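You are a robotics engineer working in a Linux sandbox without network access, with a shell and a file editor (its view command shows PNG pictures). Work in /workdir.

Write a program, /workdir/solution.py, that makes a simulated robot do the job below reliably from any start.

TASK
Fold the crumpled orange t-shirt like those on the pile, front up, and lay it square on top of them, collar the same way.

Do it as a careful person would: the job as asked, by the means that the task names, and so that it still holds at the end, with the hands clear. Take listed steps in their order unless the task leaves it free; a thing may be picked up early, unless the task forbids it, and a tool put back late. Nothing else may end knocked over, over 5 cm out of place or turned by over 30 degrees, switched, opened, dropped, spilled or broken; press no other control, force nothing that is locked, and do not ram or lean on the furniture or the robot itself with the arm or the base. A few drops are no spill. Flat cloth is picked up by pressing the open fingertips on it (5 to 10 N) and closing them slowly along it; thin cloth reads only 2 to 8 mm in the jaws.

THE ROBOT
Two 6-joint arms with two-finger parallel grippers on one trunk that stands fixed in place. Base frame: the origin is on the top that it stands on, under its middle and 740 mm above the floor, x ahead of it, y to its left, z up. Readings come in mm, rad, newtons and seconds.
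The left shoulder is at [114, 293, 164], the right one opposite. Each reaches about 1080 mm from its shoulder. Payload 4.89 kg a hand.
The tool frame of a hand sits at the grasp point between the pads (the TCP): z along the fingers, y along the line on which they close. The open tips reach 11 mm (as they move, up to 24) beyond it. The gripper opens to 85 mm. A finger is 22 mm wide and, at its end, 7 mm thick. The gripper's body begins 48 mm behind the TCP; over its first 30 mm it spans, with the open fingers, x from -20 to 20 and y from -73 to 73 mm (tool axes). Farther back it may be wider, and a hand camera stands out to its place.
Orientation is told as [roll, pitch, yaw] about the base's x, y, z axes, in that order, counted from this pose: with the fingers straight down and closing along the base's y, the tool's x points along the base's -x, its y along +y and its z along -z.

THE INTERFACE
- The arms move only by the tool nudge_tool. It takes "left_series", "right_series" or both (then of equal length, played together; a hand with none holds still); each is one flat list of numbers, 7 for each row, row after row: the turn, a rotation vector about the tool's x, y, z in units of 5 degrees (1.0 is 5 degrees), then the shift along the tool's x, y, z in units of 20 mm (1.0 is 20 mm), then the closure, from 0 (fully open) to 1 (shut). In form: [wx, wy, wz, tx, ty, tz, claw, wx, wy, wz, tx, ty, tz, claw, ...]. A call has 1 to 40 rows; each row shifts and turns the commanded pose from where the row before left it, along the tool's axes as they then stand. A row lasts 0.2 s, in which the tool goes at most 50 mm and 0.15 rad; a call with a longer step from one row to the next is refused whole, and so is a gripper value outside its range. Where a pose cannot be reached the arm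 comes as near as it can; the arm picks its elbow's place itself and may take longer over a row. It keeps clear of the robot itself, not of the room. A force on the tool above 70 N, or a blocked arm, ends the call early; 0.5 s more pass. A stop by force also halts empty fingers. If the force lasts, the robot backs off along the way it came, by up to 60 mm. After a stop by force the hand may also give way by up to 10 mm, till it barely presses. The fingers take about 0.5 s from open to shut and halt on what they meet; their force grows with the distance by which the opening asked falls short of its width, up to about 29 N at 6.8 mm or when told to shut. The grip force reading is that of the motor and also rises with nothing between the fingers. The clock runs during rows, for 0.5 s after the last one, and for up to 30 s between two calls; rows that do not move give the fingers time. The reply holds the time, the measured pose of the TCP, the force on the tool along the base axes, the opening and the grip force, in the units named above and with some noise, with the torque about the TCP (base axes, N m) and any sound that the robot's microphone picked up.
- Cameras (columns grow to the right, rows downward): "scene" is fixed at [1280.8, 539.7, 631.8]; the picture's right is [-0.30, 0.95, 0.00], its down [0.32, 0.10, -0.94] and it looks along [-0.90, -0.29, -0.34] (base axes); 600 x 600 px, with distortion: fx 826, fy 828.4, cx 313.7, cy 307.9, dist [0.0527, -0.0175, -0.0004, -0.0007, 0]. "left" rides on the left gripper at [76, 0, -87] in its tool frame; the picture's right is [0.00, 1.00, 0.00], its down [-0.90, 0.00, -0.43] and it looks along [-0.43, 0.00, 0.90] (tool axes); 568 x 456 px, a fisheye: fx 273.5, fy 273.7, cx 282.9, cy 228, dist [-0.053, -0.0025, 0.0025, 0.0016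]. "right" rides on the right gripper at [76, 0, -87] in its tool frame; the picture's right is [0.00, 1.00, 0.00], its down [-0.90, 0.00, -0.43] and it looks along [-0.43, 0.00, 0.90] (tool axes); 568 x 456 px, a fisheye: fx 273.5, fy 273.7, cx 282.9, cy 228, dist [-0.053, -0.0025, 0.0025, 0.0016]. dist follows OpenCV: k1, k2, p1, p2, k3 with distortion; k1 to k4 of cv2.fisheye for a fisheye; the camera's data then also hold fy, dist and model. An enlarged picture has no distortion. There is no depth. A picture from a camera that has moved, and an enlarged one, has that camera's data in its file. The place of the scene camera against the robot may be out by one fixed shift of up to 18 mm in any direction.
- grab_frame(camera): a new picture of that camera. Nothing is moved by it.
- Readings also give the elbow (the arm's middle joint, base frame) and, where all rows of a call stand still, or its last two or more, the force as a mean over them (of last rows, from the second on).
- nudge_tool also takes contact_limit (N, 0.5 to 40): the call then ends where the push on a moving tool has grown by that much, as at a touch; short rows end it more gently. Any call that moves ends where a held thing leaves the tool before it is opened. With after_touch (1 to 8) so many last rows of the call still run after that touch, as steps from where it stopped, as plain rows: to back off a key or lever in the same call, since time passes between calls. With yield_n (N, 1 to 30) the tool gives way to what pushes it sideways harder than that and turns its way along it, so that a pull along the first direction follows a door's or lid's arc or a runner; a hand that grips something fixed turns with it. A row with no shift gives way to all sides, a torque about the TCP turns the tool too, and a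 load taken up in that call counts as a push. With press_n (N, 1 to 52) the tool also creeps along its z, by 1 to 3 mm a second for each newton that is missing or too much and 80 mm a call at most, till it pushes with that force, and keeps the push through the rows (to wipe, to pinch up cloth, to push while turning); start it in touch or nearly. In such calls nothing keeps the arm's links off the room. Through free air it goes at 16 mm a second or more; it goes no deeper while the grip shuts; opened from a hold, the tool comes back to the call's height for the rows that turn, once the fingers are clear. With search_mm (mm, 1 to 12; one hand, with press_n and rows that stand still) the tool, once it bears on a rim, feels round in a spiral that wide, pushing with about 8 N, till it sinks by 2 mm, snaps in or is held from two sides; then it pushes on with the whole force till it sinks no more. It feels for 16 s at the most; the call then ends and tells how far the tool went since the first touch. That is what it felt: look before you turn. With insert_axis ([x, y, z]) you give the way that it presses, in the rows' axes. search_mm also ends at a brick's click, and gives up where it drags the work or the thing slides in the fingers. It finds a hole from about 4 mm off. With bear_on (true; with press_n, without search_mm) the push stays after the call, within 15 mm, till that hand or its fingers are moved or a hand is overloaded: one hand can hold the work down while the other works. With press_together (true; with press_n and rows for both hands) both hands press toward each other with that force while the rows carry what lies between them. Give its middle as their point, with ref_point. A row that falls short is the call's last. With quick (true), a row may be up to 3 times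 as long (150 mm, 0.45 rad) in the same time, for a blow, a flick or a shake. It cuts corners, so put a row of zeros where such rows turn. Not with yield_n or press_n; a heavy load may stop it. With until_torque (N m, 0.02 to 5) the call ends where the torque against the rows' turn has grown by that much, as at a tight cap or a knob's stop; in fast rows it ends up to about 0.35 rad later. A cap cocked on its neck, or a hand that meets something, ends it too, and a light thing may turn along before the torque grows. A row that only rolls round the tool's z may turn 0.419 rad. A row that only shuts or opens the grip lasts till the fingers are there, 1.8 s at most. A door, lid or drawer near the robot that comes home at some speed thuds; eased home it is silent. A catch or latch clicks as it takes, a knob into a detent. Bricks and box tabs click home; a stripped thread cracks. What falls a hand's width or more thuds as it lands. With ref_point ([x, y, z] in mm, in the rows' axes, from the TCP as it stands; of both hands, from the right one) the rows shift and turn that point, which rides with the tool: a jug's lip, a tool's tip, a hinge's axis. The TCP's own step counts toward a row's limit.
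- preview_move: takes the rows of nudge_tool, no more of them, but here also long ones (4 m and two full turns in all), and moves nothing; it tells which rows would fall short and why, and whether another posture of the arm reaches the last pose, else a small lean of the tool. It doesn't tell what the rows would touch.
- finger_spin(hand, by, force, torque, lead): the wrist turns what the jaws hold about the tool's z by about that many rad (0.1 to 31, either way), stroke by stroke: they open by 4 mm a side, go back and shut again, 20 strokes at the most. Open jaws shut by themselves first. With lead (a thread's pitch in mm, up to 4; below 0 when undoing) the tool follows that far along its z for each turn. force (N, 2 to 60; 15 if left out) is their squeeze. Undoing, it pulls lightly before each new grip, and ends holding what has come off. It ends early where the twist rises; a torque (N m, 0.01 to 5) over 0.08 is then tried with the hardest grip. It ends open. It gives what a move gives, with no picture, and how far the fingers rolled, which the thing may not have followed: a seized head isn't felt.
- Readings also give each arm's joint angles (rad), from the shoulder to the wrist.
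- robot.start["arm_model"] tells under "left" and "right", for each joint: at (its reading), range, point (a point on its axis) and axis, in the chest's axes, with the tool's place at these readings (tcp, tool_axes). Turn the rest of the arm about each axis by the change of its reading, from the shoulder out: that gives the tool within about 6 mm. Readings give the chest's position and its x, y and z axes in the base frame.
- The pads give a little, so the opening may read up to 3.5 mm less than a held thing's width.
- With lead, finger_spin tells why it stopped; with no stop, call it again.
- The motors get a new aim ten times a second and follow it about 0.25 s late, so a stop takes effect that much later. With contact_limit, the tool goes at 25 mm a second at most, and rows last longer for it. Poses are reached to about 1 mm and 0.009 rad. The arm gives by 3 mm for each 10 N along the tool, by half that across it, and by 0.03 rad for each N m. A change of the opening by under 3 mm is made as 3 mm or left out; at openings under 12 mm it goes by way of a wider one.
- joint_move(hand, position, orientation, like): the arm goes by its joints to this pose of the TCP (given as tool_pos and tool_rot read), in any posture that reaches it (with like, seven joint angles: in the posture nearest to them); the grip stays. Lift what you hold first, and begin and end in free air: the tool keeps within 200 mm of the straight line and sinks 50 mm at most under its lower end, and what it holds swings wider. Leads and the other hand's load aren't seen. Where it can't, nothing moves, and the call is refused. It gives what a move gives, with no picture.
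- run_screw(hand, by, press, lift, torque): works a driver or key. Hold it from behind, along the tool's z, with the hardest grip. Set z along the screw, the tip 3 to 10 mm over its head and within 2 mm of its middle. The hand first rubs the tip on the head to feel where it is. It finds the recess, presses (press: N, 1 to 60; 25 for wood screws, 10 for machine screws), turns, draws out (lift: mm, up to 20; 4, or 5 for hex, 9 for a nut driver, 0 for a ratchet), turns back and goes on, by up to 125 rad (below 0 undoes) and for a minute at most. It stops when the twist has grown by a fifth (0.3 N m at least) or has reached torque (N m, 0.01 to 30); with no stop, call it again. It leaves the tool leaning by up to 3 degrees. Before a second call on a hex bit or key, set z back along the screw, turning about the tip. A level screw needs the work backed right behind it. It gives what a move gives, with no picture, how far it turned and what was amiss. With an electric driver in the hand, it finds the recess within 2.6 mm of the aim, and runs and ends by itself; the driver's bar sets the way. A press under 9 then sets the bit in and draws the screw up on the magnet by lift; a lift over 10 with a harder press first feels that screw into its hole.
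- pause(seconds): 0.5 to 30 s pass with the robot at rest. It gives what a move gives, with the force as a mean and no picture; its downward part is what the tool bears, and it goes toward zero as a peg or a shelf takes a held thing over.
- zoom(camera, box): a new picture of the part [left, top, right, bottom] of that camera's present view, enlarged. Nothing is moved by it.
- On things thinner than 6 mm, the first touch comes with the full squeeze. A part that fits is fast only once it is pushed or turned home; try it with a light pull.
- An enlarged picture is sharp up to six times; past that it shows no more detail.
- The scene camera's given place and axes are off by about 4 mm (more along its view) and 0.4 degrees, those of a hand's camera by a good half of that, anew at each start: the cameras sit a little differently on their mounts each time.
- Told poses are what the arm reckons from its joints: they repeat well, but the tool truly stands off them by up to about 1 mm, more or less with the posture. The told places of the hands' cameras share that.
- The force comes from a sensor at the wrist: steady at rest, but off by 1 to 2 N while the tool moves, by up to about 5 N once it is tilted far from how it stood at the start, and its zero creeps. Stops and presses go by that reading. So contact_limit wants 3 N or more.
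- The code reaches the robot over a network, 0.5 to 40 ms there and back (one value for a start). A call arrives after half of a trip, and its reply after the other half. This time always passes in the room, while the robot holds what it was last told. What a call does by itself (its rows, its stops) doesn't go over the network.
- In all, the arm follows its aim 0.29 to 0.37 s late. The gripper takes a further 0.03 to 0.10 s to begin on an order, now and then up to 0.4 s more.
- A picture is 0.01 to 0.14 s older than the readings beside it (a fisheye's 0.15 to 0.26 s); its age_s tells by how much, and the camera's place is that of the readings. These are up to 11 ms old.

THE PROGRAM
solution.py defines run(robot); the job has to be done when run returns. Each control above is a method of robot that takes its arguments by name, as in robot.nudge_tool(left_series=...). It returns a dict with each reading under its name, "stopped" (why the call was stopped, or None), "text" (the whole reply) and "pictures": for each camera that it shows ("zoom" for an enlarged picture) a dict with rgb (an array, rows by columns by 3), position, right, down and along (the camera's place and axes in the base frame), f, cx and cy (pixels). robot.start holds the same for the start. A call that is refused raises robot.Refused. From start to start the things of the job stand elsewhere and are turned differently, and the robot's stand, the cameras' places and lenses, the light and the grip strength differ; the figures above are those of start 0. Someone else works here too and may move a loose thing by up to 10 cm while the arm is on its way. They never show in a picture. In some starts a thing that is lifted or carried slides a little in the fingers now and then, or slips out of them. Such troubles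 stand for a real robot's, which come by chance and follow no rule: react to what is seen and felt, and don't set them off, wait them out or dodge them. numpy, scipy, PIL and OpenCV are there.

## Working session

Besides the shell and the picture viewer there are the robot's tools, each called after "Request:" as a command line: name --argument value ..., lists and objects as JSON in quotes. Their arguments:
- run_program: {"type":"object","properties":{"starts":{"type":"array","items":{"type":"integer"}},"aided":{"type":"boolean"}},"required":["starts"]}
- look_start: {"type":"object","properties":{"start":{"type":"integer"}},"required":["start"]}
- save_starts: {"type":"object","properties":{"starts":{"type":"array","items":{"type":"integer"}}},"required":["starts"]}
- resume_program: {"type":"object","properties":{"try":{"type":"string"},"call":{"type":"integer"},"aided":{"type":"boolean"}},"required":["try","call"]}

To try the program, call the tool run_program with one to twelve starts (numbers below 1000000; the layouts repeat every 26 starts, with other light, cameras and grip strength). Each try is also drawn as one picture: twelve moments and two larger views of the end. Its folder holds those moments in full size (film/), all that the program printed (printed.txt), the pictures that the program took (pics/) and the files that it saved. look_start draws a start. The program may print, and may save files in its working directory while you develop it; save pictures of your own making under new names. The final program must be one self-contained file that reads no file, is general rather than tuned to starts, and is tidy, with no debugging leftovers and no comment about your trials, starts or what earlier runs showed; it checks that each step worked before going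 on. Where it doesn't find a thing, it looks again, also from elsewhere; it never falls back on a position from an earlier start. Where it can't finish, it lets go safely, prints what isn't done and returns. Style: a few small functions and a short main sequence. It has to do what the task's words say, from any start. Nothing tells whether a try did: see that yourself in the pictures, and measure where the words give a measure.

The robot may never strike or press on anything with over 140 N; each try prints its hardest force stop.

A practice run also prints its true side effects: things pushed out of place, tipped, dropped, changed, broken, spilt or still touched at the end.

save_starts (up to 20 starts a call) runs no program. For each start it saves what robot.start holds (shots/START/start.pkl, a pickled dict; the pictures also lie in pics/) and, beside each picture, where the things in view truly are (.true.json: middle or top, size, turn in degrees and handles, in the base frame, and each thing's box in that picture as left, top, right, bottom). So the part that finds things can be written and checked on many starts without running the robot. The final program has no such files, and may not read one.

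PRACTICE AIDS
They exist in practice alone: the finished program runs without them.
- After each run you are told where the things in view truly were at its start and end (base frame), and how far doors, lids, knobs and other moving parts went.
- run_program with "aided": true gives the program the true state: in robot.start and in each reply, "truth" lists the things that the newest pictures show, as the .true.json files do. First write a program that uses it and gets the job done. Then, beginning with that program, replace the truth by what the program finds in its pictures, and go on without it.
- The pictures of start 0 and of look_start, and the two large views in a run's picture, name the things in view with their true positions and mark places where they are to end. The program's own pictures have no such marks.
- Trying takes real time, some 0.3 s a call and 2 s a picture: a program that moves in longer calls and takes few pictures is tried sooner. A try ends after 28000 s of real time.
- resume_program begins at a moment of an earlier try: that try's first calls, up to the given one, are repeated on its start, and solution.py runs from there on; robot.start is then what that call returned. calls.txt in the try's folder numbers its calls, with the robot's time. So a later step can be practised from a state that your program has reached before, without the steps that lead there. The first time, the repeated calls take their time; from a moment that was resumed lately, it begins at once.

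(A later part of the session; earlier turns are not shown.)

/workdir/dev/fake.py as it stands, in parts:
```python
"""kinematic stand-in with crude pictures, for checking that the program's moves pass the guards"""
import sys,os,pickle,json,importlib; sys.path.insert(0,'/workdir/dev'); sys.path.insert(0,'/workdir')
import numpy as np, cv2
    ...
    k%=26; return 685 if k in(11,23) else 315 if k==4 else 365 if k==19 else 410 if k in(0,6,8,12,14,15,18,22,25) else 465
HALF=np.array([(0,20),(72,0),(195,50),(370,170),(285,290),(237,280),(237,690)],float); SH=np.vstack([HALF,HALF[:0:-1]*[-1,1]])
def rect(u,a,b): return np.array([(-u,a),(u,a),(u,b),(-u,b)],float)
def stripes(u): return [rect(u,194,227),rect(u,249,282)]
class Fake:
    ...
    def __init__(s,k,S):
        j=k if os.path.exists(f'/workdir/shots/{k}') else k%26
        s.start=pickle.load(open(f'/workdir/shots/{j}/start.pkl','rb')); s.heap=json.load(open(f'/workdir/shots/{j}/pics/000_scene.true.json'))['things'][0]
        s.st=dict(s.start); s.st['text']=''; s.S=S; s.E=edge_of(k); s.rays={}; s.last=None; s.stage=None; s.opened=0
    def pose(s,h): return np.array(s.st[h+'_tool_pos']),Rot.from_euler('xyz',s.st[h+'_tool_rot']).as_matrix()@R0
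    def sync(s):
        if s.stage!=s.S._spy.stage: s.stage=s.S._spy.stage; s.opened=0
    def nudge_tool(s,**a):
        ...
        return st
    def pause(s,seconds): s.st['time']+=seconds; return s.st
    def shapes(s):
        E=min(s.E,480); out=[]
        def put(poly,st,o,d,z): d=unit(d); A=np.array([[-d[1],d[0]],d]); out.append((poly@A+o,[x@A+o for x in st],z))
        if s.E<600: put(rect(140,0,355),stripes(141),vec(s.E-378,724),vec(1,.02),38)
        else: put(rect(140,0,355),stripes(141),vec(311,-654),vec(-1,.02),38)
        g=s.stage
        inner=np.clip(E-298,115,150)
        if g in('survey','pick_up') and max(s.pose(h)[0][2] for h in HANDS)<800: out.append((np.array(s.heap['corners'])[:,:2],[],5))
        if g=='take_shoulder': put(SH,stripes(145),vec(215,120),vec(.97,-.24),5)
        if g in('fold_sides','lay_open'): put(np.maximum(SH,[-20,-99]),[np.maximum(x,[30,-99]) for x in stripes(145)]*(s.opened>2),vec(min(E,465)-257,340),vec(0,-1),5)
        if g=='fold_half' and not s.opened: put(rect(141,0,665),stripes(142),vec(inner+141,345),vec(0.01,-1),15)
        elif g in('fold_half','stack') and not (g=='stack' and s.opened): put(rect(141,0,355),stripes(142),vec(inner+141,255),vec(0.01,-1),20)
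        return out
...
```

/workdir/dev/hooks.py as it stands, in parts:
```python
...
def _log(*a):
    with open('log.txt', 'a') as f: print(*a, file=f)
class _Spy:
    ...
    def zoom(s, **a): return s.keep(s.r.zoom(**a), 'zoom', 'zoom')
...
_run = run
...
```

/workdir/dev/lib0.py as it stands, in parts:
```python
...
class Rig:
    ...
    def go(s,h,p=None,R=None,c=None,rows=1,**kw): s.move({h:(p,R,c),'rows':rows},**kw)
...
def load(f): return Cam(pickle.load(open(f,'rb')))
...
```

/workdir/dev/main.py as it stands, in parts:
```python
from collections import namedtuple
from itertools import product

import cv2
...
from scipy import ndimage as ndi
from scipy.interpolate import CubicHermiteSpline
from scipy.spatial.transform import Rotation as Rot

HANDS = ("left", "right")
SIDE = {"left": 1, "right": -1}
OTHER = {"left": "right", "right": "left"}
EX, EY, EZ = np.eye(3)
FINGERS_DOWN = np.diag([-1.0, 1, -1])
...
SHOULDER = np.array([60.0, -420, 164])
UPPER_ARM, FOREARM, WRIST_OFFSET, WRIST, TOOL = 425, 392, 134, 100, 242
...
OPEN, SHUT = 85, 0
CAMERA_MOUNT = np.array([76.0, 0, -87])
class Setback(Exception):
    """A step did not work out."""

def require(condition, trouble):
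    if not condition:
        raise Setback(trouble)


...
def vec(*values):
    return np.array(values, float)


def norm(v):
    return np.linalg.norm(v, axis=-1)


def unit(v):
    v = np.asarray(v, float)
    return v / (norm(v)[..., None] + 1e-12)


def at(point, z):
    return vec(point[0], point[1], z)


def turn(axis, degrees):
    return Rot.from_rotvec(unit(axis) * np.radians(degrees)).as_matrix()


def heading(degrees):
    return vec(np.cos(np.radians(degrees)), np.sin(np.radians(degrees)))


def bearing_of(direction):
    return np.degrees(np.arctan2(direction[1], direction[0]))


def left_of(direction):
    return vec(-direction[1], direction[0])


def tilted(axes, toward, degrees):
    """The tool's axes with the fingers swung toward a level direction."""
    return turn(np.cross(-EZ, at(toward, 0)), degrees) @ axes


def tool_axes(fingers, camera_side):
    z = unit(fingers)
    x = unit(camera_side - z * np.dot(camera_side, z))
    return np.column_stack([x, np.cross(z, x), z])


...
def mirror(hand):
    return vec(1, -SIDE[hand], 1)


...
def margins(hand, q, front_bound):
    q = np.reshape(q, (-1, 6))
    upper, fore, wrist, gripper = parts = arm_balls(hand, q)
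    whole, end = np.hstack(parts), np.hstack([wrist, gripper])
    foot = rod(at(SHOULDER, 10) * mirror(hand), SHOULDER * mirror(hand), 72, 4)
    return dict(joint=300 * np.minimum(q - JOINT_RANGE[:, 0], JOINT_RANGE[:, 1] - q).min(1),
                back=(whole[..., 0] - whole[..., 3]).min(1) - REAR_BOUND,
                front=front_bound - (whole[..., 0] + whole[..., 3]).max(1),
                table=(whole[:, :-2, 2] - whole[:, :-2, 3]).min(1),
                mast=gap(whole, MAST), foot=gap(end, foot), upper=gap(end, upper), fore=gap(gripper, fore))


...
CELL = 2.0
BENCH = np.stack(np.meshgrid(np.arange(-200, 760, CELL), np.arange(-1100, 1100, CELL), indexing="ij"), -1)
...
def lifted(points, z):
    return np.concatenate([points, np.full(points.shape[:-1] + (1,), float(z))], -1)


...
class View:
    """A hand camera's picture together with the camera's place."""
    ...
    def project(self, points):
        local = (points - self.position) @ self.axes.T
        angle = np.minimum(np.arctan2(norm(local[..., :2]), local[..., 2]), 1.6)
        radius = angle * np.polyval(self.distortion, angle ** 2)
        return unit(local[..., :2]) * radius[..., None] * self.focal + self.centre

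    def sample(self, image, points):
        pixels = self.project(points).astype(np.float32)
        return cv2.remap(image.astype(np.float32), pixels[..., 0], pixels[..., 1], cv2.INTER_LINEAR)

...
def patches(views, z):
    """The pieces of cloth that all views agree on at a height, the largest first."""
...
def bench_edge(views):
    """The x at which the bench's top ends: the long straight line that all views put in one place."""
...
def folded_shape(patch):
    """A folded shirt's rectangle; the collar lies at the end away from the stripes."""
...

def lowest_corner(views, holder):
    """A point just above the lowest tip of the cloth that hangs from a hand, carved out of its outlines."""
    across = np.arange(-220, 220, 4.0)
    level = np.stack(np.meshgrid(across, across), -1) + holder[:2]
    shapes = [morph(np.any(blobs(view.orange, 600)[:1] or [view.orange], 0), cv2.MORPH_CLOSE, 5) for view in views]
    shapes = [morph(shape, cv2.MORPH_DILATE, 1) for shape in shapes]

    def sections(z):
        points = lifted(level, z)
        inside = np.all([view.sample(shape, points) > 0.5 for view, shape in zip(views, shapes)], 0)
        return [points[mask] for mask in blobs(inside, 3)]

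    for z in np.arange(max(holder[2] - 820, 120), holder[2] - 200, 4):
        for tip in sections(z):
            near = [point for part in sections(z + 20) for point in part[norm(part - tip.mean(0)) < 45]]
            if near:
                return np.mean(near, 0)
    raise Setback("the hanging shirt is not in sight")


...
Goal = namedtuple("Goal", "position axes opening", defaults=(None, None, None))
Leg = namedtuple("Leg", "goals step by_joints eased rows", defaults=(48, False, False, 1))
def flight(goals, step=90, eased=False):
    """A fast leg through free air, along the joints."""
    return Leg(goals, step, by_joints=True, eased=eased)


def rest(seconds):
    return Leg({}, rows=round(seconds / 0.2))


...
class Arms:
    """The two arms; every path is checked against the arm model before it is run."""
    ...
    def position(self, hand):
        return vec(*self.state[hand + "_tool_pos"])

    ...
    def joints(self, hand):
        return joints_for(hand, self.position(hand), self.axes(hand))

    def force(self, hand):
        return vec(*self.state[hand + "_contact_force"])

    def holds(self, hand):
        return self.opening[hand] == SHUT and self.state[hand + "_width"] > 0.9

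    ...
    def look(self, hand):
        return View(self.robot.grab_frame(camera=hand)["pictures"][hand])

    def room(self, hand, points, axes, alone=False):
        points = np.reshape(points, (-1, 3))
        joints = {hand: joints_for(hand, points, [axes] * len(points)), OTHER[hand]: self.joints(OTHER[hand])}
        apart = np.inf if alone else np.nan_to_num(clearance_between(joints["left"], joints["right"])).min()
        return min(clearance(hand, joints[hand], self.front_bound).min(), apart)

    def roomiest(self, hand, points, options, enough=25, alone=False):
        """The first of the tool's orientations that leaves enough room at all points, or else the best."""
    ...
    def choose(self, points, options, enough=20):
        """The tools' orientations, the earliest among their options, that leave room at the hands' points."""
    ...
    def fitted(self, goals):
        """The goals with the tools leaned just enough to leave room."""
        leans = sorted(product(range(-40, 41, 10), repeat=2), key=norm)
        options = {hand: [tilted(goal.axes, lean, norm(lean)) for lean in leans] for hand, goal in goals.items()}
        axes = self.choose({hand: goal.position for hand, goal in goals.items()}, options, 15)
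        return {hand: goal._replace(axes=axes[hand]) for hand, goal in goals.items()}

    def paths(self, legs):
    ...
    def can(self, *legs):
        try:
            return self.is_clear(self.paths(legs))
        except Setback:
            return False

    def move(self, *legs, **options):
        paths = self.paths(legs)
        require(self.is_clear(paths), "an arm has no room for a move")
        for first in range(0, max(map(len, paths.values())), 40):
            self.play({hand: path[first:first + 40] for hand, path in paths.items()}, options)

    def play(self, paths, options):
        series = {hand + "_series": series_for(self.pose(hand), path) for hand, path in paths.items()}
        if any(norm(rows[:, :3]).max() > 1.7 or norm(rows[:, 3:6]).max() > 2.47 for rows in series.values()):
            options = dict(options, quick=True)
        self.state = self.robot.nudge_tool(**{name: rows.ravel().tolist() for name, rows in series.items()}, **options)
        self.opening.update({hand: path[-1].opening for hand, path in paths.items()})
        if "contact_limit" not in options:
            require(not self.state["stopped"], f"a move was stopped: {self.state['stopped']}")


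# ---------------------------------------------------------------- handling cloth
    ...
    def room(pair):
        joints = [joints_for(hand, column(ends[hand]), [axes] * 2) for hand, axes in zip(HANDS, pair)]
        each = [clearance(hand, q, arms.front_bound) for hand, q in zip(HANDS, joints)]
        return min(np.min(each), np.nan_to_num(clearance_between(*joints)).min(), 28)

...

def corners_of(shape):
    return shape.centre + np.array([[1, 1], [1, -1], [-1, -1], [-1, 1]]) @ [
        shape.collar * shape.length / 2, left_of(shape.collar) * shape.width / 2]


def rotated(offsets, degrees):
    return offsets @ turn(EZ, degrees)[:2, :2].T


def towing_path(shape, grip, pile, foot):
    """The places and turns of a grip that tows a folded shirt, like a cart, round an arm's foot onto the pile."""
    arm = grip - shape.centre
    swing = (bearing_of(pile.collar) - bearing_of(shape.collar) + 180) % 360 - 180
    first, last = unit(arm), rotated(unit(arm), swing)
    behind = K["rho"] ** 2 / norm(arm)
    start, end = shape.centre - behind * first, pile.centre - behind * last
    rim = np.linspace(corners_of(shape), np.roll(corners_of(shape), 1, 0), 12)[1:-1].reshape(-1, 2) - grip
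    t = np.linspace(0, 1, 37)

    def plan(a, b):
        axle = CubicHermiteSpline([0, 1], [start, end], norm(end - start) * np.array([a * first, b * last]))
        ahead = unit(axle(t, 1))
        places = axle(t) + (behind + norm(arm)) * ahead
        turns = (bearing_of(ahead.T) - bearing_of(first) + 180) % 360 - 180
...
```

View /workdir/view/c.png

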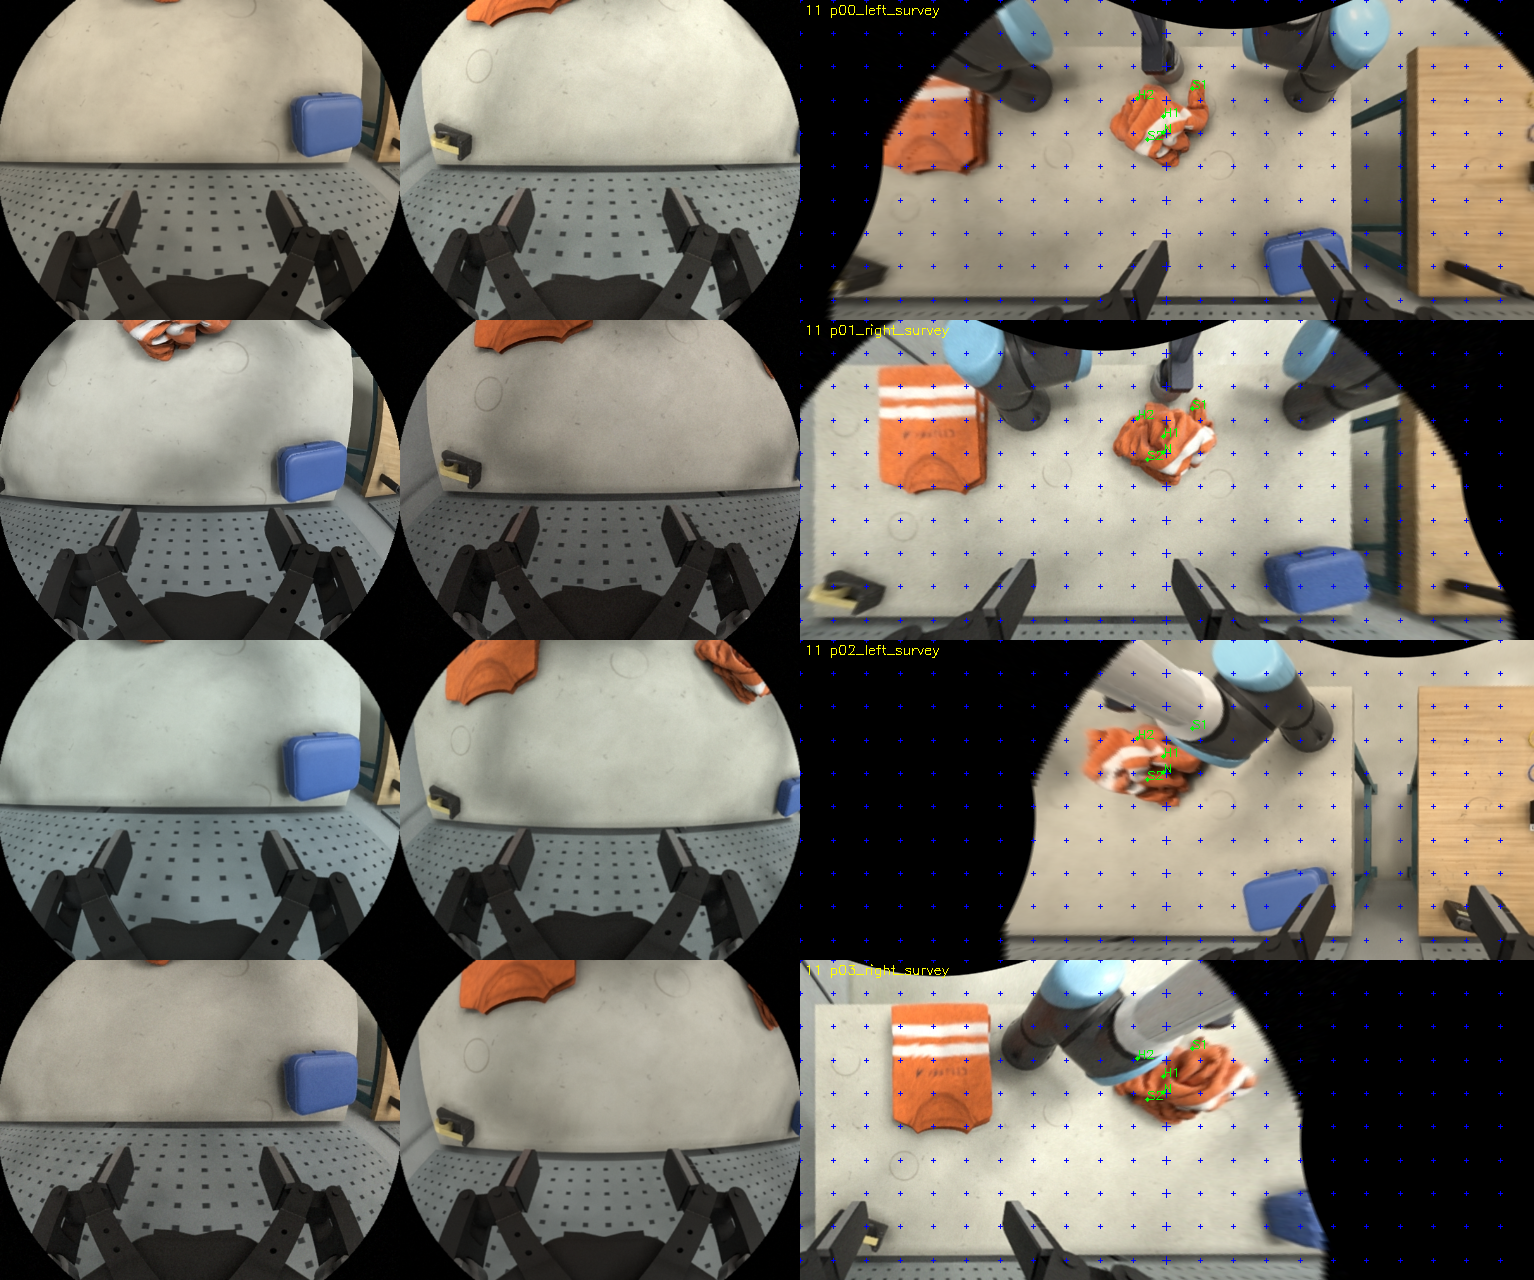

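```bash
cd /workdir && python - <<'P'
import re
def sub(f,a,b,n=1):
    s=open(f).read(); assert a in s,(f,a); open(f,'w').write(s.replace(a,b,n))
sub('src/a_core.py','''from itertools import product
''','''from functools import wraps
from itertools import permutations, product
''')
sub('src/a_core.py','from scipy.interpolate import CubicHermiteSpline\n','from scipy.interpolate import BPoly\nfrom scipy.optimize import least_squares\n')
sub('src/a_core.py','SHOULDER * mirror(hand), 72, 4)','SHOULDER * mirror(hand), 104, 4)')
sub('src/a_core.py','''def require(condition''','''class Miss(Setback):
    """The fingers shut without catching the cloth."""


def require(condition''')
sub('src/a_core.py','''def tilted(''','''def rotated(offsets, degrees):
    return offsets @ turn(EZ, degrees)[:2, :2].T


def wrapped(degrees):
    return (degrees + 180) % 360 - 180


def tilted(''')
sub('src/b_see.py','''def lowest_corner(''','''def corners_of(shape):
    return shape.centre + np.array([[1, 1], [1, -1], [-1, -1], [-1, 1]]) @ [
        shape.collar * shape.length / 2, left_of(shape.collar) * shape.width / 2]


def neckline(across):
    """Points of the shirt's top edge, upward and leftward from the middle of its neck."""
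    return np.column_stack([np.interp(abs(across), [0, 30, 55, 77, 90, 211], [0, 2, 9, 19, 4, -39]), across])


def find_neck(patch, bearings):
    """The middle of the neck, the bearing in which it points, and how badly the outline fits there."""
    rim = patch.mask & ~ndi.binary_erosion(patch.mask)
    distance = CELL * cv2.distanceTransform((~rim).astype(np.uint8), cv2.DIST_L2, 3)
    fits = []
    for bearing in bearings:
        points = patch.outline[:, None] + rotated(neckline(np.arange(-120, 121, 6)), bearing)
        misfits = ndi.map_coordinates(distance, ((points - BENCH[0, 0]) / CELL).T, order=1, mode="nearest").mean(0)
        fits.append((patch.outline[misfits.argmin()], bearing, misfits.min()))
    return min(fits, key=lambda fit: fit[2])


def lowest_corner(''')
sub('src/c_move.py','''    def play(self''','''    def travel(self, goals, *then, eased=False):
        """Goes to the goals by the first route that is clear, and on through further legs."""
        rise = Leg({hand: Goal(self.position(hand) + 150 * EZ) for hand in goals})
        routes = [[flight(goals, eased=eased)], [Leg(goals, 70)]]
        routes += [[flight({hand: goals[hand]}) for hand in order] for order in permutations(goals)]
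        routes += [[rise] + route for route in routes]
        self.move(*next((route for route in routes if self.can(*route)), routes[0]), *then)

    def play(self''')
sub('src/c_move.py','''        self.state = self.robot.nudge_tool(**{name: rows.ravel().tolist() for name, rows in series.items()}, **options)
''','''        try:
            self.state = self.robot.nudge_tool(**{name: rows.ravel().tolist() for name, rows in series.items()}, **options)
        except self.robot.Refused as refusal:
            raise Setback(f"a move was refused: {refusal}") from None
''')
sub('src/c_move.py','''{self.state['stopped']}")
''','''{self.state['stopped']}")
            require(all(norm(self.position(hand) - path[-1].position) < 25 for hand, path in paths.items()), "an arm fell short")
''')
sub('src/c_move.py','self.state[hand + "_width"] > 0.9','0.9 < self.state[hand + "_width"] < 25')
P
cat > src/d_hands.py <<'P'
# ---------------------------------------------------------------- handling cloth

def outward(hand, point):
    """The level direction in which the arm stretches to reach a point."""
    offset = at(point, 0) * mirror(hand) - at(SHOULDER, 0)
    angle = np.arctan2(offset[1], offset[0]) - np.arcsin(min(1, WRIST_OFFSET / norm(offset)))
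    return vec(np.cos(angle), np.sin(angle), 0) * mirror(hand)


def reaching(hand, point, rise, spin=0):
    """The tool's axes with the fingers raised from straight down toward where the arm stretches."""
    out = outward(hand, point)
    return tilted(turn(EZ, spin * SIDE[hand]) @ tool_axes(-EZ, -out), out, rise)


def tip_reach(opening):
    return 24 - 57.15 * (1 - np.sqrt(1 - ((opening / 2 - 5) / 57.15) ** 2))


def tips_at(point, axes, opening, height):
    """The goal that has the fingertips at a height over a point of the bench."""
    return Goal(at(point, height + 11 * abs(axes[2, 0])) - axes[:, 2] * tip_reach(opening), axes, opening)


def pinch_options(camera_side):
    """The tool's axes that set both fingertips down alike, the most upright first."""
    upright = tool_axes(-EZ, at(camera_side, 0))
    return [tilted(upright, camera_side, angle) for angle in (0, 10, -10, 20, -20, 30, -30, 40, -40)]


def column(point):
    return [at(point, 25), at(point, 130)]


def pinch(arms, points, options, opening=45, floor=0):
    """Presses the open fingertips on the cloth at each hand's point and shuts them slowly."""
    axes = arms.choose({hand: column(point) for hand, point in points.items()}, options)

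    def level(width, heights):
        return {hand: tips_at(points[hand], axes[hand], width, floor + height)
                for hand, height in zip(points, np.broadcast_to(heights, len(points)))}

    arms.travel(level(opening, 130), Leg(level(opening, 25), 55), Leg(level(opening, 5), 12))
    heights = 5 + np.clip([(arms.force(hand)[2] - 7) * 0.4 - 1 for hand in points], -4.5, 8)
    arms.move(*[Leg(level(width, heights + 0.6 * (row % 2))) for row, width in enumerate(np.linspace(opening, SHUT, 6))])
    if not all(map(arms.holds, points)):
        release(arms, points)
        raise Miss("the fingers did not catch the cloth")


def insistent(grasp):
    """Has a grasp that missed begun again, looking included, up to three times in all."""
    @wraps(grasp)
    def repeated(*arguments):
        for _ in range(2):
            try:
                return grasp(*arguments)
            except Miss:
                pass
        return grasp(*arguments)
    return repeated


def release(arms, hands, opening=40):
    """Opens the fingers and draws them back."""
    def back(distance, rise):
        return {hand: Goal(arms.position(hand) - distance * arms.axes(hand)[:, 2] + rise * EZ, arms.axes(hand), opening)
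                for hand in hands}

    arms.move(Leg(back(3, 0), rows=3), Leg(back(6, 0)), Leg(arms.fitted(back(45, 10)), 25), Leg(arms.fitted(back(60, 40))))


def stretch(arms, most):
    """Draws the hands apart until the cloth between them is taut."""
    direction = unit(arms.position("left") - arms.position("right"))
    goals = {hand: Goal(arms.position(hand) + SIDE[hand] * direction * most / 2) for hand in HANDS}
    arms.move(Leg(goals, step=4), contact_limit=3.5)
    require(all(map(arms.holds, HANDS)), "the shirt slipped out of a hand")
    return arms.span()


def held_out(arms, x, z, span, lean=0, toe=0, slant=0, y=0):
    """Goals that hold a line of the shirt along y. The fingers lean toward the robot and toe in toward each other."""
    half = vec(0, np.sqrt(span ** 2 - slant ** 2), slant) / 2
    changes = sorted(product(range(-24, 25, 8), repeat=2), key=norm)
    goals = {}
    for hand, side in SIDE.items():
        point = vec(x, y, z + abs(slant) / 2) + side * half
        options = [tilted(tilted(tool_axes(-EZ, side * EY), -side * EY, toe + a), -EX, lean + b) for a, b in changes]
        goals[hand] = Goal(point, arms.roomiest(hand, point, options, 15, alone=True))
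    return goals


def overhead(hand, x=380, y=190, z=430, lean=15):
    return Goal(vec(x, SIDE[hand] * y, z), tilted(FINGERS_DOWN, -EX, lean), OPEN)


def stand_aside(arms, hand):
    arms.travel({hand: overhead(hand, x=450, y=430, z=420, lean=0)})


def look_down(arms, hands=HANDS, **where):
    arms.travel({hand: overhead(hand, **where) for hand in hands}, rest(0.4))
    return [arms.look(hand) for hand in hands]


def find_shirt(arms, z=8, hands=HANDS, **where):
    for place in (where, dict(x=430, y=240, z=470, lean=5)):
        for patch in patches(look_down(arms, hands, **place), z):
            if abs(patch.centre[1]) < 480:
                return patch
    raise Setback("the shirt is not in sight")


def find_pile(arms, hands):
    for place in (dict(x=425, y=690, z=440, lean=20), dict(x=470, y=620, z=540, lean=15)):
        piles = [patch for view in look_down(arms, hands, **place) for patch in patches([view], 30)
                 if abs(patch.centre[1]) > 480]
        if piles:
            return folded_shape(max(piles, key=lambda patch: len(patch.stripes)))
    raise Setback("the pile is not in sight")


P
rm src/d_steps.py
cat > src/e_unfold.py <<'P'
# ---------------------------------------------------------------- unfolding

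HANG_HEIGHT, TIP_HEIGHT = 1020, 300
DIAGONAL = 745


def survey(arms):
    """The pile, and the x up to which the shirt is laid out."""
    arms.move(Leg({hand: overhead(hand) for hand in HANDS}, 80))
    edge = bench_edge(look_down(arms) + look_down(arms, x=440, y=300, z=380, lean=20))
    if edge:
        arms.front_bound = 900
    return find_pile(arms, HANDS), edge or 430


def loose_tip(arms, shirt, edge, end):
    """A hand and a spot for the tip of cloth that sticks out farthest within reach, at one end (along y) if given."""
    reach = norm(shirt.outline - shirt.centre + vec(0, 150 * end))
    peaks = np.flatnonzero(reach == ndi.maximum_filter1d(reach, 21, mode="wrap"))
    for hand, tip in product(HANDS, shirt.outline[peaks[np.argsort(-reach[peaks])]]):
        out = unit(tip - shirt.points[norm(shirt.points - tip) < 90].mean(0))
        point = shirt.points[norm(shirt.points - tip) < 50].mean(0)
        options = pinch_options(out) + pinch_options(-out)
        if point[0] < edge - 15 and any(arms.room(hand, column(point), axes, alone=True) > 12 for axes in options):
            return hand, point, options
    raise Setback("no edge of the shirt is within reach")


@insistent
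def pick_up(arms, edge, end):
    """Pinches a loose tip of the shirt, and tells which hand has it."""
    hand, point, options = loose_tip(arms, find_shirt(arms), edge, end)
    stand_aside(arms, OTHER[hand])
    pinch(arms, {hand: point}, {hand: options}, 70)
    return hand


def watch_pose(hand, axis, bearing):
    """The free hand's pose that has its camera level and aimed at a vertical line."""
    direction = at(heading(-SIDE[hand] * bearing), 0)
    axes = tool_axes(direction - 0.45 * EZ, -EZ)
    return Goal(at(axis, TIP_HEIGHT) - 350 * direction - axes @ CAMERA_MOUNT, axes, OPEN)


def hang(arms, hand, edge):
    """Lifts the shirt until it hangs free and still."""
    point = vec(np.clip(edge - 90, 260, 300), SIDE[hand] * 120, HANG_HEIGHT)
    if arms.position(hand)[2] < 170:
        arms.move(Leg(arms.fitted({hand: Goal(at(arms.position(hand), 180), arms.axes(hand))})))
    goal = Goal(point, reaching(hand, point, 95, 150 * np.sign(arms.joints(hand)[0, 5])))
    arms.travel({hand: goal}, flight({OTHER[hand]: watch_pose(OTHER[hand], point, 126)}), rest(1.6), eased=True)
    require(arms.holds(hand), "the shirt slipped out of the hand")


@insistent
def take_lowest_corner(arms, hand):
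    top, views = arms.position(OTHER[hand]), []
    for bearing in (126, 98):
        arms.travel({hand: watch_pose(hand, top, bearing)}, rest(0.2))
        views.append(arms.look(hand))
    point = lowest_corner(views, top)
    options = [turn(EZ, swing * SIDE[hand]) @ reaching(hand, point, rise)
               for rise in (100, 85, 70, 55) for swing in (0, 15, -15, 30, -30, 45, -45, 60, -60)]
    axes = max(options, key=lambda a: min(arms.room(hand, [point, point - 110 * a[:, 2] - 45 * EZ], a), 15))
    ready = {hand: Goal(point - 110 * axes[:, 2] - 45 * EZ, axes, OPEN)}
    arms.travel(ready, rest(0.4))
    point = lowest_corner(views + [arms.look(hand)], top)
    arms.move(Leg({hand: Goal(point - 30 * axes[:, 2] - 45 * EZ)}, 40), Leg({hand: Goal(point)}, 30))
    arms.move(Leg({hand: Goal(point + 3 * EZ, None, SHUT)}), Leg({hand: Goal(point + 9 * EZ)}, rows=2))
    if not arms.holds(hand):
        arms.move(Leg(ready))
        raise Miss("the fingers did not catch the hanging corner")


def keep_one_hold(arms, keeper="right"):
    """Leaves the shirt to one hand, if any holds it, and tells which."""
    holders = [hand for hand in (keeper, OTHER[keeper]) if arms.holds(hand)]
    if not holders:
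        return None
    release(arms, [OTHER[holders[0]]])
    stand_aside(arms, OTHER[holders[0]])
    return holders[0]


def spread_diagonal(arms, edge, holder):
    """Takes the lowest corner, hand after hand, until the shirt is held by two opposite ones."""
    for _ in range(4):
        hang(arms, holder, edge)
        take_lowest_corner(arms, OTHER[holder])
        span = arms.span()
        arms.travel(held_out(arms, 300, 620, span - 100, 10, 15), Leg(held_out(arms, 300, 620, span + 10, 10, 15)))
        if stretch(arms, 110) > DIAGONAL:
            return
        holder = keep_one_hold(arms, OTHER[holder])
    raise Setback("the shirt does not come untangled")


def lay_yoke(arms, edge):
    """Lays the shoulders down and lets go of the sleeve; the right hand keeps the hem's corner up."""
    span = arms.span() - 4
    slope = dict(span=span, toe=15, slant=-0.45 * span, y=50)
    arms.move(Leg(held_out(arms, 160, 300, lean=40, **slope)), rest(0.4), Leg(held_out(arms, min(edge - 40, 400), 50, **slope), 35))
    release(arms, ["left"])


@insistent
def take_shoulder(arms):
    """The left hand takes the shoulder on the side whose hem the right hand holds."""
    shirt = find_shirt(arms, 5, ["left"], x=340, y=130, z=400)
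    neck, bearing, misfit = find_neck(shirt, range(124, 186, 2))
    require(misfit < 3.2, "the shoulders do not lie open")
    point = neck + rotated(vec(-66, 214), bearing)
    pinch(arms, {"left": point}, {"left": pinch_options(heading(bearing + 15))})
    arms.move(Leg(arms.fitted({"left": Goal(at(point, 440) + vec(0, 110, 0), arms.axes("left"))})))


def lift_side(arms, span):
    """Lifts the shirt by the line between the hands, and tells that line's length."""
    arms.move(Leg({hand: Goal(at(arms.position(hand), max(200, arms.position(hand)[2]))) for hand in HANDS}),
              flight(held_out(arms, 330, 610, span, 0, 10), 70))
    return stretch(arms, 150) - 3


def shake_out(arms, span):
    """Shakes the shirt until its hem hangs straight down from the right hand."""
    for _ in range(2):
        view = arms.look("right")
        below = lifted(np.dstack(np.mgrid[-120:120:5, -30:80:5]), -330) + arms.position("right")
        if view.sample(view.orange, below).sum() > 8:
            return
        arms.move(*[Leg(held_out(arms, x, z, span - 25, 0, 10), 140) for x, z in [(420, 700), (270, 580)] * 3], rest(0.6))


def lay_open(arms, edge, span):
    """Lays the shirt toward the robot, so that its free side lies flat along the bench's edge."""
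    low = np.interp(edge, [365, 410, 465], [225, 185, 150])
    if arms.front_bound > edge + 300 and K["hangover"]:
        start = [Leg(held_out(arms, edge + 70, 560, span, -15)), Leg(held_out(arms, edge + 60, 410, span))]
    else:
        start = [Leg(held_out(arms, edge + 90, 600, span, -15)), Leg(held_out(arms, edge - 35, 460, span, 10), 35)]
    arms.move(*start, Leg(held_out(arms, 135, low, span, 58, -15), 35), Leg(held_out(arms, 185, 65, span - 10, 55, -15), 35))
    release(arms, HANDS)


P
cat > src/f_fold.py <<'P'
# ---------------------------------------------------------------- folding

SHIRT_LENGTH, STRIPE_LENGTH = 670, 300
INNER_CREASE = 120


def line_ends(shirt, through, up):
    ends = {"left": shirt.end(through, up, 3) - 22 * up, "right": shirt.end(through, -up, 3) + 20 * up}
    require(up[1] > 0.95 and norm(ends["left"] - ends["right"]) > 480, "the shirt does not lie open")
    return ends


def side_line(shirt):
    """The ends of a line just inside the side that lies flat."""
    outer = shirt.end(shirt.centre - 100 * EY[:2], EX[:2])
    hem = shirt.end(outer - 70 * EX[:2], -EY[:2])
    side = np.array([shirt.end(hem + distance * EY[:2], EX[:2], 3) for distance in range(50, 330, 20)])
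    slope, offset = np.polyfit(side[:, 1], side[:, 0], 1)
    return line_ends(shirt, vec(offset - 28, 0), unit(vec(slope, 1)))


def fold_line(shirt, width):
    """The ends of the outer lengthwise fold, which lies square to the stripes; None unless the front is up and flat."""
    if len(shirt.stripes) < 600:
        return None
    stripes = shirt.stripes[shirt.stripes[:, 0] > shirt.stripes[:, 0].max() - 150]
    up = min(map(heading, np.arange(70, 110, 0.5)), key=lambda way: np.ptp(np.percentile(stripes @ way, [1, 99])))
    out = -left_of(up)
    through = out * (np.percentile(stripes @ out, 99) + 3 - (STRIPE_LENGTH - width) / 2)
    ends = line_ends(shirt, through, up)
    return ends if norm(ends["left"] - ends["right"]) > 565 else None


@insistent
def take_side(arms, width):
    """Pinches both ends of the first fold, or else of the free side, and tells whether it was the fold."""
    shirt = find_shirt(arms, 5)
    fold = fold_line(shirt, width)
    ends = fold or side_line(shirt)
    pinch(arms, ends, {hand: pinch_options(unit(ends[hand] - ends[OTHER[hand]])) for hand in HANDS})
    return fold is not None


def turn_front_up(arms, edge, width):
    """Turns the shirt over from side to side until it is held by its first fold, front up."""
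    span = lift_side(arms, 550)
    for _ in range(4):
        shake_out(arms, span)
        lay_open(arms, edge, span)
        at_fold = take_side(arms, width)
        span = lift_side(arms, arms.span() + 15)
        if at_fold:
            return
    raise Setback("the shirt's front does not show")


def fold_sides(arms, width):
    """Lays the hanging shirt down in a zigzag, with both sides under it, and draws it toward its hem."""
    span, inner = arms.span() - 3, INNER_CREASE
    arms.move(Leg(held_out(arms, inner + 270, width + 270, span)), Leg(held_out(arms, inner + 120, width + 120, span, 35, -10), 35),
              Leg(held_out(arms, inner, width, span, 60, -15), 35), Leg(held_out(arms, inner + 100, width - 80, span, 45, -10), 35),
              Leg(held_out(arms, inner + width, 32, span, 40), 35), Leg(held_out(arms, inner + width, 32, span, 40, y=-K["shift"]), 25))
    release(arms, HANDS)


def checked_shape(patch, length, width):
    shape = folded_shape(patch)
    require(abs(shape.length - length) < 0.06 * length and abs(shape.width - width) < 20
            and patch.area > 0.88 * shape.length * shape.width, "a fold did not come out square")
    return shape


@insistent
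def take_cross_fold(arms, edge, pile):
    """Pinches both ends of the cross fold, and tells the direction toward the collar."""
    strip = find_shirt(arms, 15)
    shape = checked_shape(strip, SHIRT_LENGTH, pile.width)
    up = shape.collar * np.sign(shape.collar[1])
    out = -left_of(up)
    middle = shape.centre + up * (shape.length / 2 - pile.length)
    ends = {"left": strip.end(middle, out) - 30 * out, "right": strip.end(middle, -out) + 30 * out}
    ends["left"][0] = min(ends["left"][0], edge - 12)
    pinch(arms, ends, dict.fromkeys(HANDS, pinch_options(-out)))
    return up


def fold_half(arms, up):
    """Rolls the cross fold up over the collar and back, which lays the hem's half under the front."""
    start = {hand: arms.pose(hand) for hand in HANDS}

    def leg(ahead, z, lean, step):
        return Leg(arms.fitted({hand: Goal(at(pose.position[:2] + ahead * up, z), tilted(pose.axes, up, lean))
                                for hand, pose in start.items()}), step)

    arms.move(leg(40, 60, 0, 30), leg(260, 177, -5, 45), leg(400, 295, 10, 45), leg(180, 250, 25, 85), leg(70, 140, 20, 55),
              leg(10, 36, 0, 40), leg(-K["drag"], 34, 0, 25))
    release(arms, HANDS)


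P
cat > src/g_stack.py <<'P'
# ---------------------------------------------------------------- stacking

PILE_HEIGHT = 39
FOOT_RADIUS = 75
FRICTION_RADIUS = 122
K = dict(hangover=True, shift=110, drag=15, u=62, peak=45, carry=18, roll=20, pitch=0, over=0, w=56, inset=20)


def towing_path(packet, grip, pile, foot, edge):
    """The places and turns of a grip that tows the folded shirt, like a cart, round an arm's foot onto the pile."""
    shape = folded_shape(packet)
    drawbar = grip - shape.centre
    first = unit(drawbar)
    last = rotated(first, bearing_of(pile.collar) - bearing_of(shape.collar))
    behind = FRICTION_RADIUS ** 2 / norm(drawbar)
    start, end = shape.centre - behind * first, pile.centre - behind * last
    rim = (packet.outline[::8] - grip) @ np.column_stack([first, left_of(first)])
    t = np.linspace(0, 1, 41)

    def course(values):
        handles = np.array([start, start + values[0] * first, values[1:3], values[3:5], end - values[5] * last, end])
        axle = BPoly(handles[:, None], [0, 1])
        ahead = unit(axle(t, 1))
        return axle(t) + (behind + norm(drawbar)) * ahead, ahead

    def faults(values):
        places, ahead = course(values)
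        swept = places[:, None] + rim @ np.stack([ahead, left_of(ahead.T).T], 1)
        steering = wrapped(bearing_of(np.gradient(places, axis=0).T) - bearing_of(ahead.T))
        overhang = np.maximum(swept[..., 0] - edge, 0).max(1)
        brush = np.maximum(FOOT_RADIUS - norm(swept - foot).min(1), 0)
        return np.concatenate([steering * np.interp(t, [0.6, 1], [1, 3]), 6 * np.maximum(abs(steering) - 42, 0), overhang, 12 * brush])

    reach = norm(end - start) / 5
    guess = [reach, *(0.7 * start + 0.3 * end + reach * first), *(0.3 * start + 0.7 * end - reach * last), reach]
    places, ahead = course(least_squares(faults, guess, x_scale=50, ftol=1e-4, max_nfev=40).x)
    return places, wrapped(bearing_of(ahead.T) - bearing_of(first))


def tow(arms, hand, pile, edge):
    packet = find_shirt(arms, 20)
    shape = checked_shape(packet, pile.length + 8, pile.width)
    out, short = -left_of(shape.collar), SIDE[hand] * shape.collar
    grip = packet.end(shape.centre + (K["u"] if hand == "left" else 120) * short, out) - K["inset"] * out
    places, turns = towing_path(packet, grip, pile, (SHOULDER * mirror(hand))[:2], edge if hand == "left" else 560)
    stand_aside(arms, OTHER[hand])
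    pinch(arms, {hand: grip}, {hand: pinch_options(short)}, K["w"], 2)
    grip += 0
    upright = tool_axes(-EZ, at(short, 0))
    outline = corners_of(pile).astype(np.float32)
    legs = []
    for i, (place, angle) in enumerate(zip(places, turns)):
        inside = cv2.pointPolygonTest(outline, tuple(place), True)
        inside = max(inside, 60) if norm(place - places[-1]) < 150 else inside
        height = np.interp(inside, [-200, -90, 0, 60], [12, PILE_HEIGHT + K["peak"], PILE_HEIGHT + K["peak"], PILE_HEIGHT + K["carry"]])
        f = min(i / 8, 1)
        axes = turn(EZ, angle) @ tilted(tilted(upright, -out, f * K["pitch"]), short, f * K["roll"])
        legs.append(Leg({hand: tips_at(place, axes, SHUT, height)}, 40))
    free = OTHER[hand]
    arms.move(*legs[:14])
    post = vec(480, SIDE[hand] * 200, 330)
    arms.move(*legs[14:23])
    arms.travel({free: Goal(post, reaching(free, post, 35), OPEN)}, rest(0.2))
    arms.look(free)
    arms.move(*legs[23:31])
    post = vec(470, SIDE[hand] * 400, 330)
    arms.travel({free: Goal(post, reaching(free, post, 30), OPEN)}, rest(0.2))
    arms.look(free)
    arms.move(*legs[31:])
    arms.look(free)
    way = unit(places[-1] - pile.centre)
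    final = turn(EZ, turns[-1]) @ tilted(upright, -out, K["pitch"])
    arms.move(Leg({hand: tips_at(places[-1] + K["over"] * way, final, SHUT, PILE_HEIGHT + 9)}, 20),
              Leg({hand: tips_at(places[-1], final, SHUT, PILE_HEIGHT + 7)}, 15))
    release(arms, [hand])
    arms.look(free)
    stand_aside(arms, free)


def stack(arms, pile, edge):
    hand = "left" if pile.centre[1] > 0 else "right"
    pile = find_pile(arms, [hand])
    tow(arms, hand, pile, edge)
    inspect(arms, hand, pile)


def inspect(arms, hand, pile):
    pass


# ---------------------------------------------------------------- the job

def put_down(arms):
    """Lowers the shirt onto the bench if it is still held, and lets go."""
    holder = keep_one_hold(arms)
    if holder:
        high, low = vec(300, -SIDE[holder] * 100, 560), vec(300, SIDE[holder] * 200, 60)
        if arms.position(holder)[2] > 130:
            arms.travel({holder: Goal(high, reaching(holder, high, 0))}, Leg({holder: Goal(low, reaching(holder, low, 0))}))
        release(arms, [holder])


def fold_and_stack(arms, pile, edge, holder):
    spread_diagonal(arms, edge, holder)
    lay_yoke(arms, edge)
    take_shoulder(arms)
    turn_front_up(arms, edge, pile.width)
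    fold_sides(arms, pile.width + 3)
    fold_half(arms, take_cross_fold(arms, edge, pile))
    stack(arms, pile, edge)


def run(robot):
    arms = Arms(robot)
    pile, edge = survey(arms)
    end = 0
    for attempt in range(K.get("attempts", 2)):
        try:
            fold_and_stack(arms, pile, edge, keep_one_hold(arms) or pick_up(arms, edge, end))
            return
        except Setback as trouble:
            print("Starting again:", trouble)
            end = 1
            if arms.state["time"] > K.get("late", 75):
                return
P
cat > dev/exp.py <<'P'
STAGES = 'survey pick_up take_lowest_corner lay_yoke take_shoulder shake_out lay_open fold_sides take_cross_fold fold_half stack inspect put_down'.split()
TRACED = 'lowest_corner stretch side_line fold_line folded_shape bench_edge find_neck'.split()
FILM = ('take_shoulder', 'shake_out', 'stack')
def inspect(arms, hand, pile):
    for dx, dy in [(0, -90), (0, 90), (0, 0), (90, 0)]:
        arms.travel({hand: overhead(hand, x=max(pile.centre[0] + 190, 380) + dx, y=abs(pile.centre[1]) + dy, z=380, lean=25)}, rest(0.4))
        v = arms.look(hand); P = v.project(lifted(pile.centre + 1.15 * (corners_of(pile) - pile.centre), 50))
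        try: arms.robot.zoom(camera=hand, box=[int(x) for x in np.clip([*P.min(0), *P.max(0)], 0, 455)])
        except Exception as e: _log('zoom', e)
VARIANTS = [dict(peak=45, carry=18, roll=20, pitch=0), dict(peak=55, carry=50, roll=20, pitch=35), dict(peak=30, carry=12, roll=30, pitch=35, over=20)]
def experiment(robot, k):
    n = {27:0, 8:0, 17:0, 11:0, 1:1, 1006:1, 7:1, 18:1, 9:2, 1013:2, 1008:2, 26:2}.get(k, k % 3)
    K.update(VARIANTS[n], hangover=k not in (27, 1006, 1008, 26, 7)); _log('variant', n, K)
    _run(robot)
P
python - <<'P'
s=open('/workdir/dev/fake.py').read()
s=s.replace("HALF=np.array([(0,20),(72,0),(195,50),(370,170),(285,290),(237,280),(237,690)]","HALF=np.array([(0,19),(30,17),(55,10),(77,0),(90,15),(211,58),(370,170),(285,290),(237,280),(237,672)]")
s=s.replace("rect(u,194,227),rect(u,249,282)","rect(u,217,249),rect(u,271,304)")
s=s.replace("inner=np.clip(E-298,115,150)","inner=s.S.INNER_CREASE+8; sh=s.S.K['shift']")
s=s.replace("if g=='take_shoulder': put(SH,stripes(145),vec(215,120),vec(.97,-.24),5)","if g=='take_shoulder': put(SH,stripes(145),vec(235,40),vec(.91,-.42),5)")
s=s.replace("if g in('fold_sides','lay_open'): put(np.maximum(SH,[-20,-99]),[np.maximum(x,[30,-99]) for x in stripes(145)]*(s.opened>2),vec(min(E,465)-257,340)","if g in('fold_sides','lay_open'): put(np.maximum(SH,[-20,-99]),[np.maximum(x,[30,-99]) for x in stripes(150)]*(s.lays>1),vec(min(E,465)-257,340)")
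s=s.replace("s.stage=s.S._spy.stage; s.opened=0","s.stage=s.S._spy.stage; s.opened=0; s.lays+=s.stage=='lay_open'").replace("s.stage=None;","s.stage=None; s.lays=0;")
s=s.replace("if g=='fold_half' and not s.opened: put(rect(141,0,665),stripes(142),vec(inner+141,345)","if g=='take_cross_fold': put(rect(141,0,665),stripes(142),vec(inner+141,350-sh)")
s=s.replace("elif g in('fold_half','stack') and not (g=='stack' and s.opened): put(rect(141,0,355),stripes(142),vec(inner+141,255)","elif g=='stack' and not s.opened: put(np.clip(SH,[-141,0],[141,362]),stripes(142),vec(inner+141,330-sh)")
s=s.replace("    def pause(s,seconds)","    def zoom(s,**a): return {'pictures':{'zoom':s.start['pictures']['scene']}}\n    def pause(s,seconds)")
s=s.replace("[-2:])","[:3])")
open('/workdir/dev/fake.py','w').write(s)
P
dev/build.sh; cat > /tmp/t4.py <<'P'
import sys,glob,pickle,time; sys.path.insert(0,'/workdir/dev')
from main import *
for f in sorted(glob.glob('/workdir/runs/011*/p*left_take_shoulder.pkl')):
    d=pickle.load(open(f,'rb')); p=[p for p in patches([View(d)],5) if abs(p.centre[1])<480][0]; t=time.time()
    print(f[14:30],find_neck(p,range(124,186,2)),d['truth']['neck'],p.centre.round(),round(time.time()-t,2))
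for f in sorted(glob.glob('/workdir/runs/011*/p*left_lay_open.pkl')):
    n=int(f.split('/')[-1][1:3]); g=glob.glob(f.rsplit('/',1)[0]+f'/p{n+1:02d}*')[0]
    D=[pickle.load(open(x,'rb')) for x in (f,g)]; p=[p for p in patches([View(d) for d in D],5) if abs(p.centre[1])<480][0]
    try: print(f[14:32],len(p.stripes),fold_line(p,283) or ('side',side_line(p)),D[0]['truth']['neck'])
    except Setback as e: print(f[14:32],e)
P
python /tmp/t4.py | sed 's/array//g; s/\(\.[0-9]\)[0-9]*/\1/g'; time python dev/fake.py 27 8 1 1006 9 1013 11 23 19
```

```text
011_start1/p10_l (([262.,  14.]), 156, np.float32(4.7)) [259.0, 17.0, 2.0] [ 450. -359.] 0.0
011_start10/p10_ (([262.,  22.]), 152, np.float32(2.1)) [260.0, 22.0, 2.0] [ 448. -358.] 0.0
011_start1006/p1 (([424.,  88.]), 182, np.float32(4.0)) [246.0, 56.0, 2.0] [ 400. -313.] 0.0
011_start1008/p1 (([262.,  12.]), 156, np.float32(2.5)) [258.0, 12.0, 2.0] [ 445. -343.] 0.1
011_start1015/p1 (([242.,  36.]), 154, np.float32(2.4)) [246.0, 38.0, 2.0] [ 411. -298.] 0.0
011_start14/p10_ (([190., -50.]), 174, np.float32(4.5)) [238.0, 95.0, 2.0] [ 379. -244.] 0.0
011_start17/p10_ (([464., 126.]), 180, np.float32(4.2)) [249.0, 61.0, 2.0] [ 429. -309.] 0.0
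011_start18/p10_ (([ 378., -724.]), 184, np.float32(4.5)) [416.0, -71.0, -41.0] [ 432. -445.] 0.0
011_start27/p10_ (([274.,   4.]), 152, np.float32(1.9)) [271.0, 1.0, 2.0] [ 444. -385.] 0.0
011_start1/p15_lef the shirt does not lie open
011_start1/p21_lef 4784 {'left': ([437.8, 257.9]), 'right': ([ 407.5, -320.1 ])} [293.0, 313.0, 2.0]
011_start10/p15_le the shirt does not lie open
011_start1006/p15_ the shirt does not lie open
011_start1006/p21_ the shirt does not lie open
011_start1008/p15_ the shirt does not lie open
011_start1008/p21_ the shirt does not lie open
011_start1015/p15_ 0 ('side', {'left': ([448.4, 295.9]), 'right': ([ 437.6, -258.0])}) [217.0, 363.0, 2.0]
011_start1015/p21_ 4170 {'left': ([401.5, 294.2]), 'right': ([ 360.5, -292.1])} [257.0, 340.0, 2.0]
011_start14/p15_le 132 ('side', {'left': ([381.8, 330.0]), 'right': ([ 391.0 , -248.0])}) [232.0, 372.0, 2.0]
011_start14/p21_le 1607 {'left': ([278.6, 284.0]), 'right': ([ 263.0, -312.0])} [131.0, 329.0, 2.0]
011_start17/p15_le 0 ('side', {'left': ([453.3, 300.0]), 'right': ([ 440.8, -250.0])}) [216.0, 368.0, 2.0]
011_start17/p21_le 4305 {'left': ([413.8, 287.9]), 'right': ([ 383.0, -300.1])} [265.0, 328.0, 2.0]
011_start18/p15_le the shirt does not lie open
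011_start27/p15_le 0 ('side', {'left': ([250.5, 332.1]), 'right': ([ 218.9, -253.9])}) [152.0, 329.0, 2.0]
27 465 lay_yoke END 44.4 TypeError: find_shirt() got multiple values for argument 'z'
8 410 lay_yoke END 44.0 TypeError: find_shirt() got multiple values for argument 'z'
1 465 lay_yoke END 44.4 TypeError: find_shirt() got multiple values for argument 'z'
1006 410 lay_yoke END 44.0 TypeError: find_shirt() got multiple values for argument 'z'
9 465 lay_yoke END 44.4 TypeError: find_shirt() got multiple values for argument 'z'
1013 410 lay_yoke END 44.4 TypeError: find_shirt() got multiple values for argument 'z'
11 685 lay_yoke END 43.6 TypeError: find_shirt() got multiple values for argument 'z'
23 685 lay_yoke END 43.6 TypeError: find_shirt() got multiple values for argument 'z'
19 365 lay_yoke END 44.4 TypeError: find_shirt() got multiple values for argument 'z'
real	0m16.365s
user	0m15.748s
sys	0m0.949s
```

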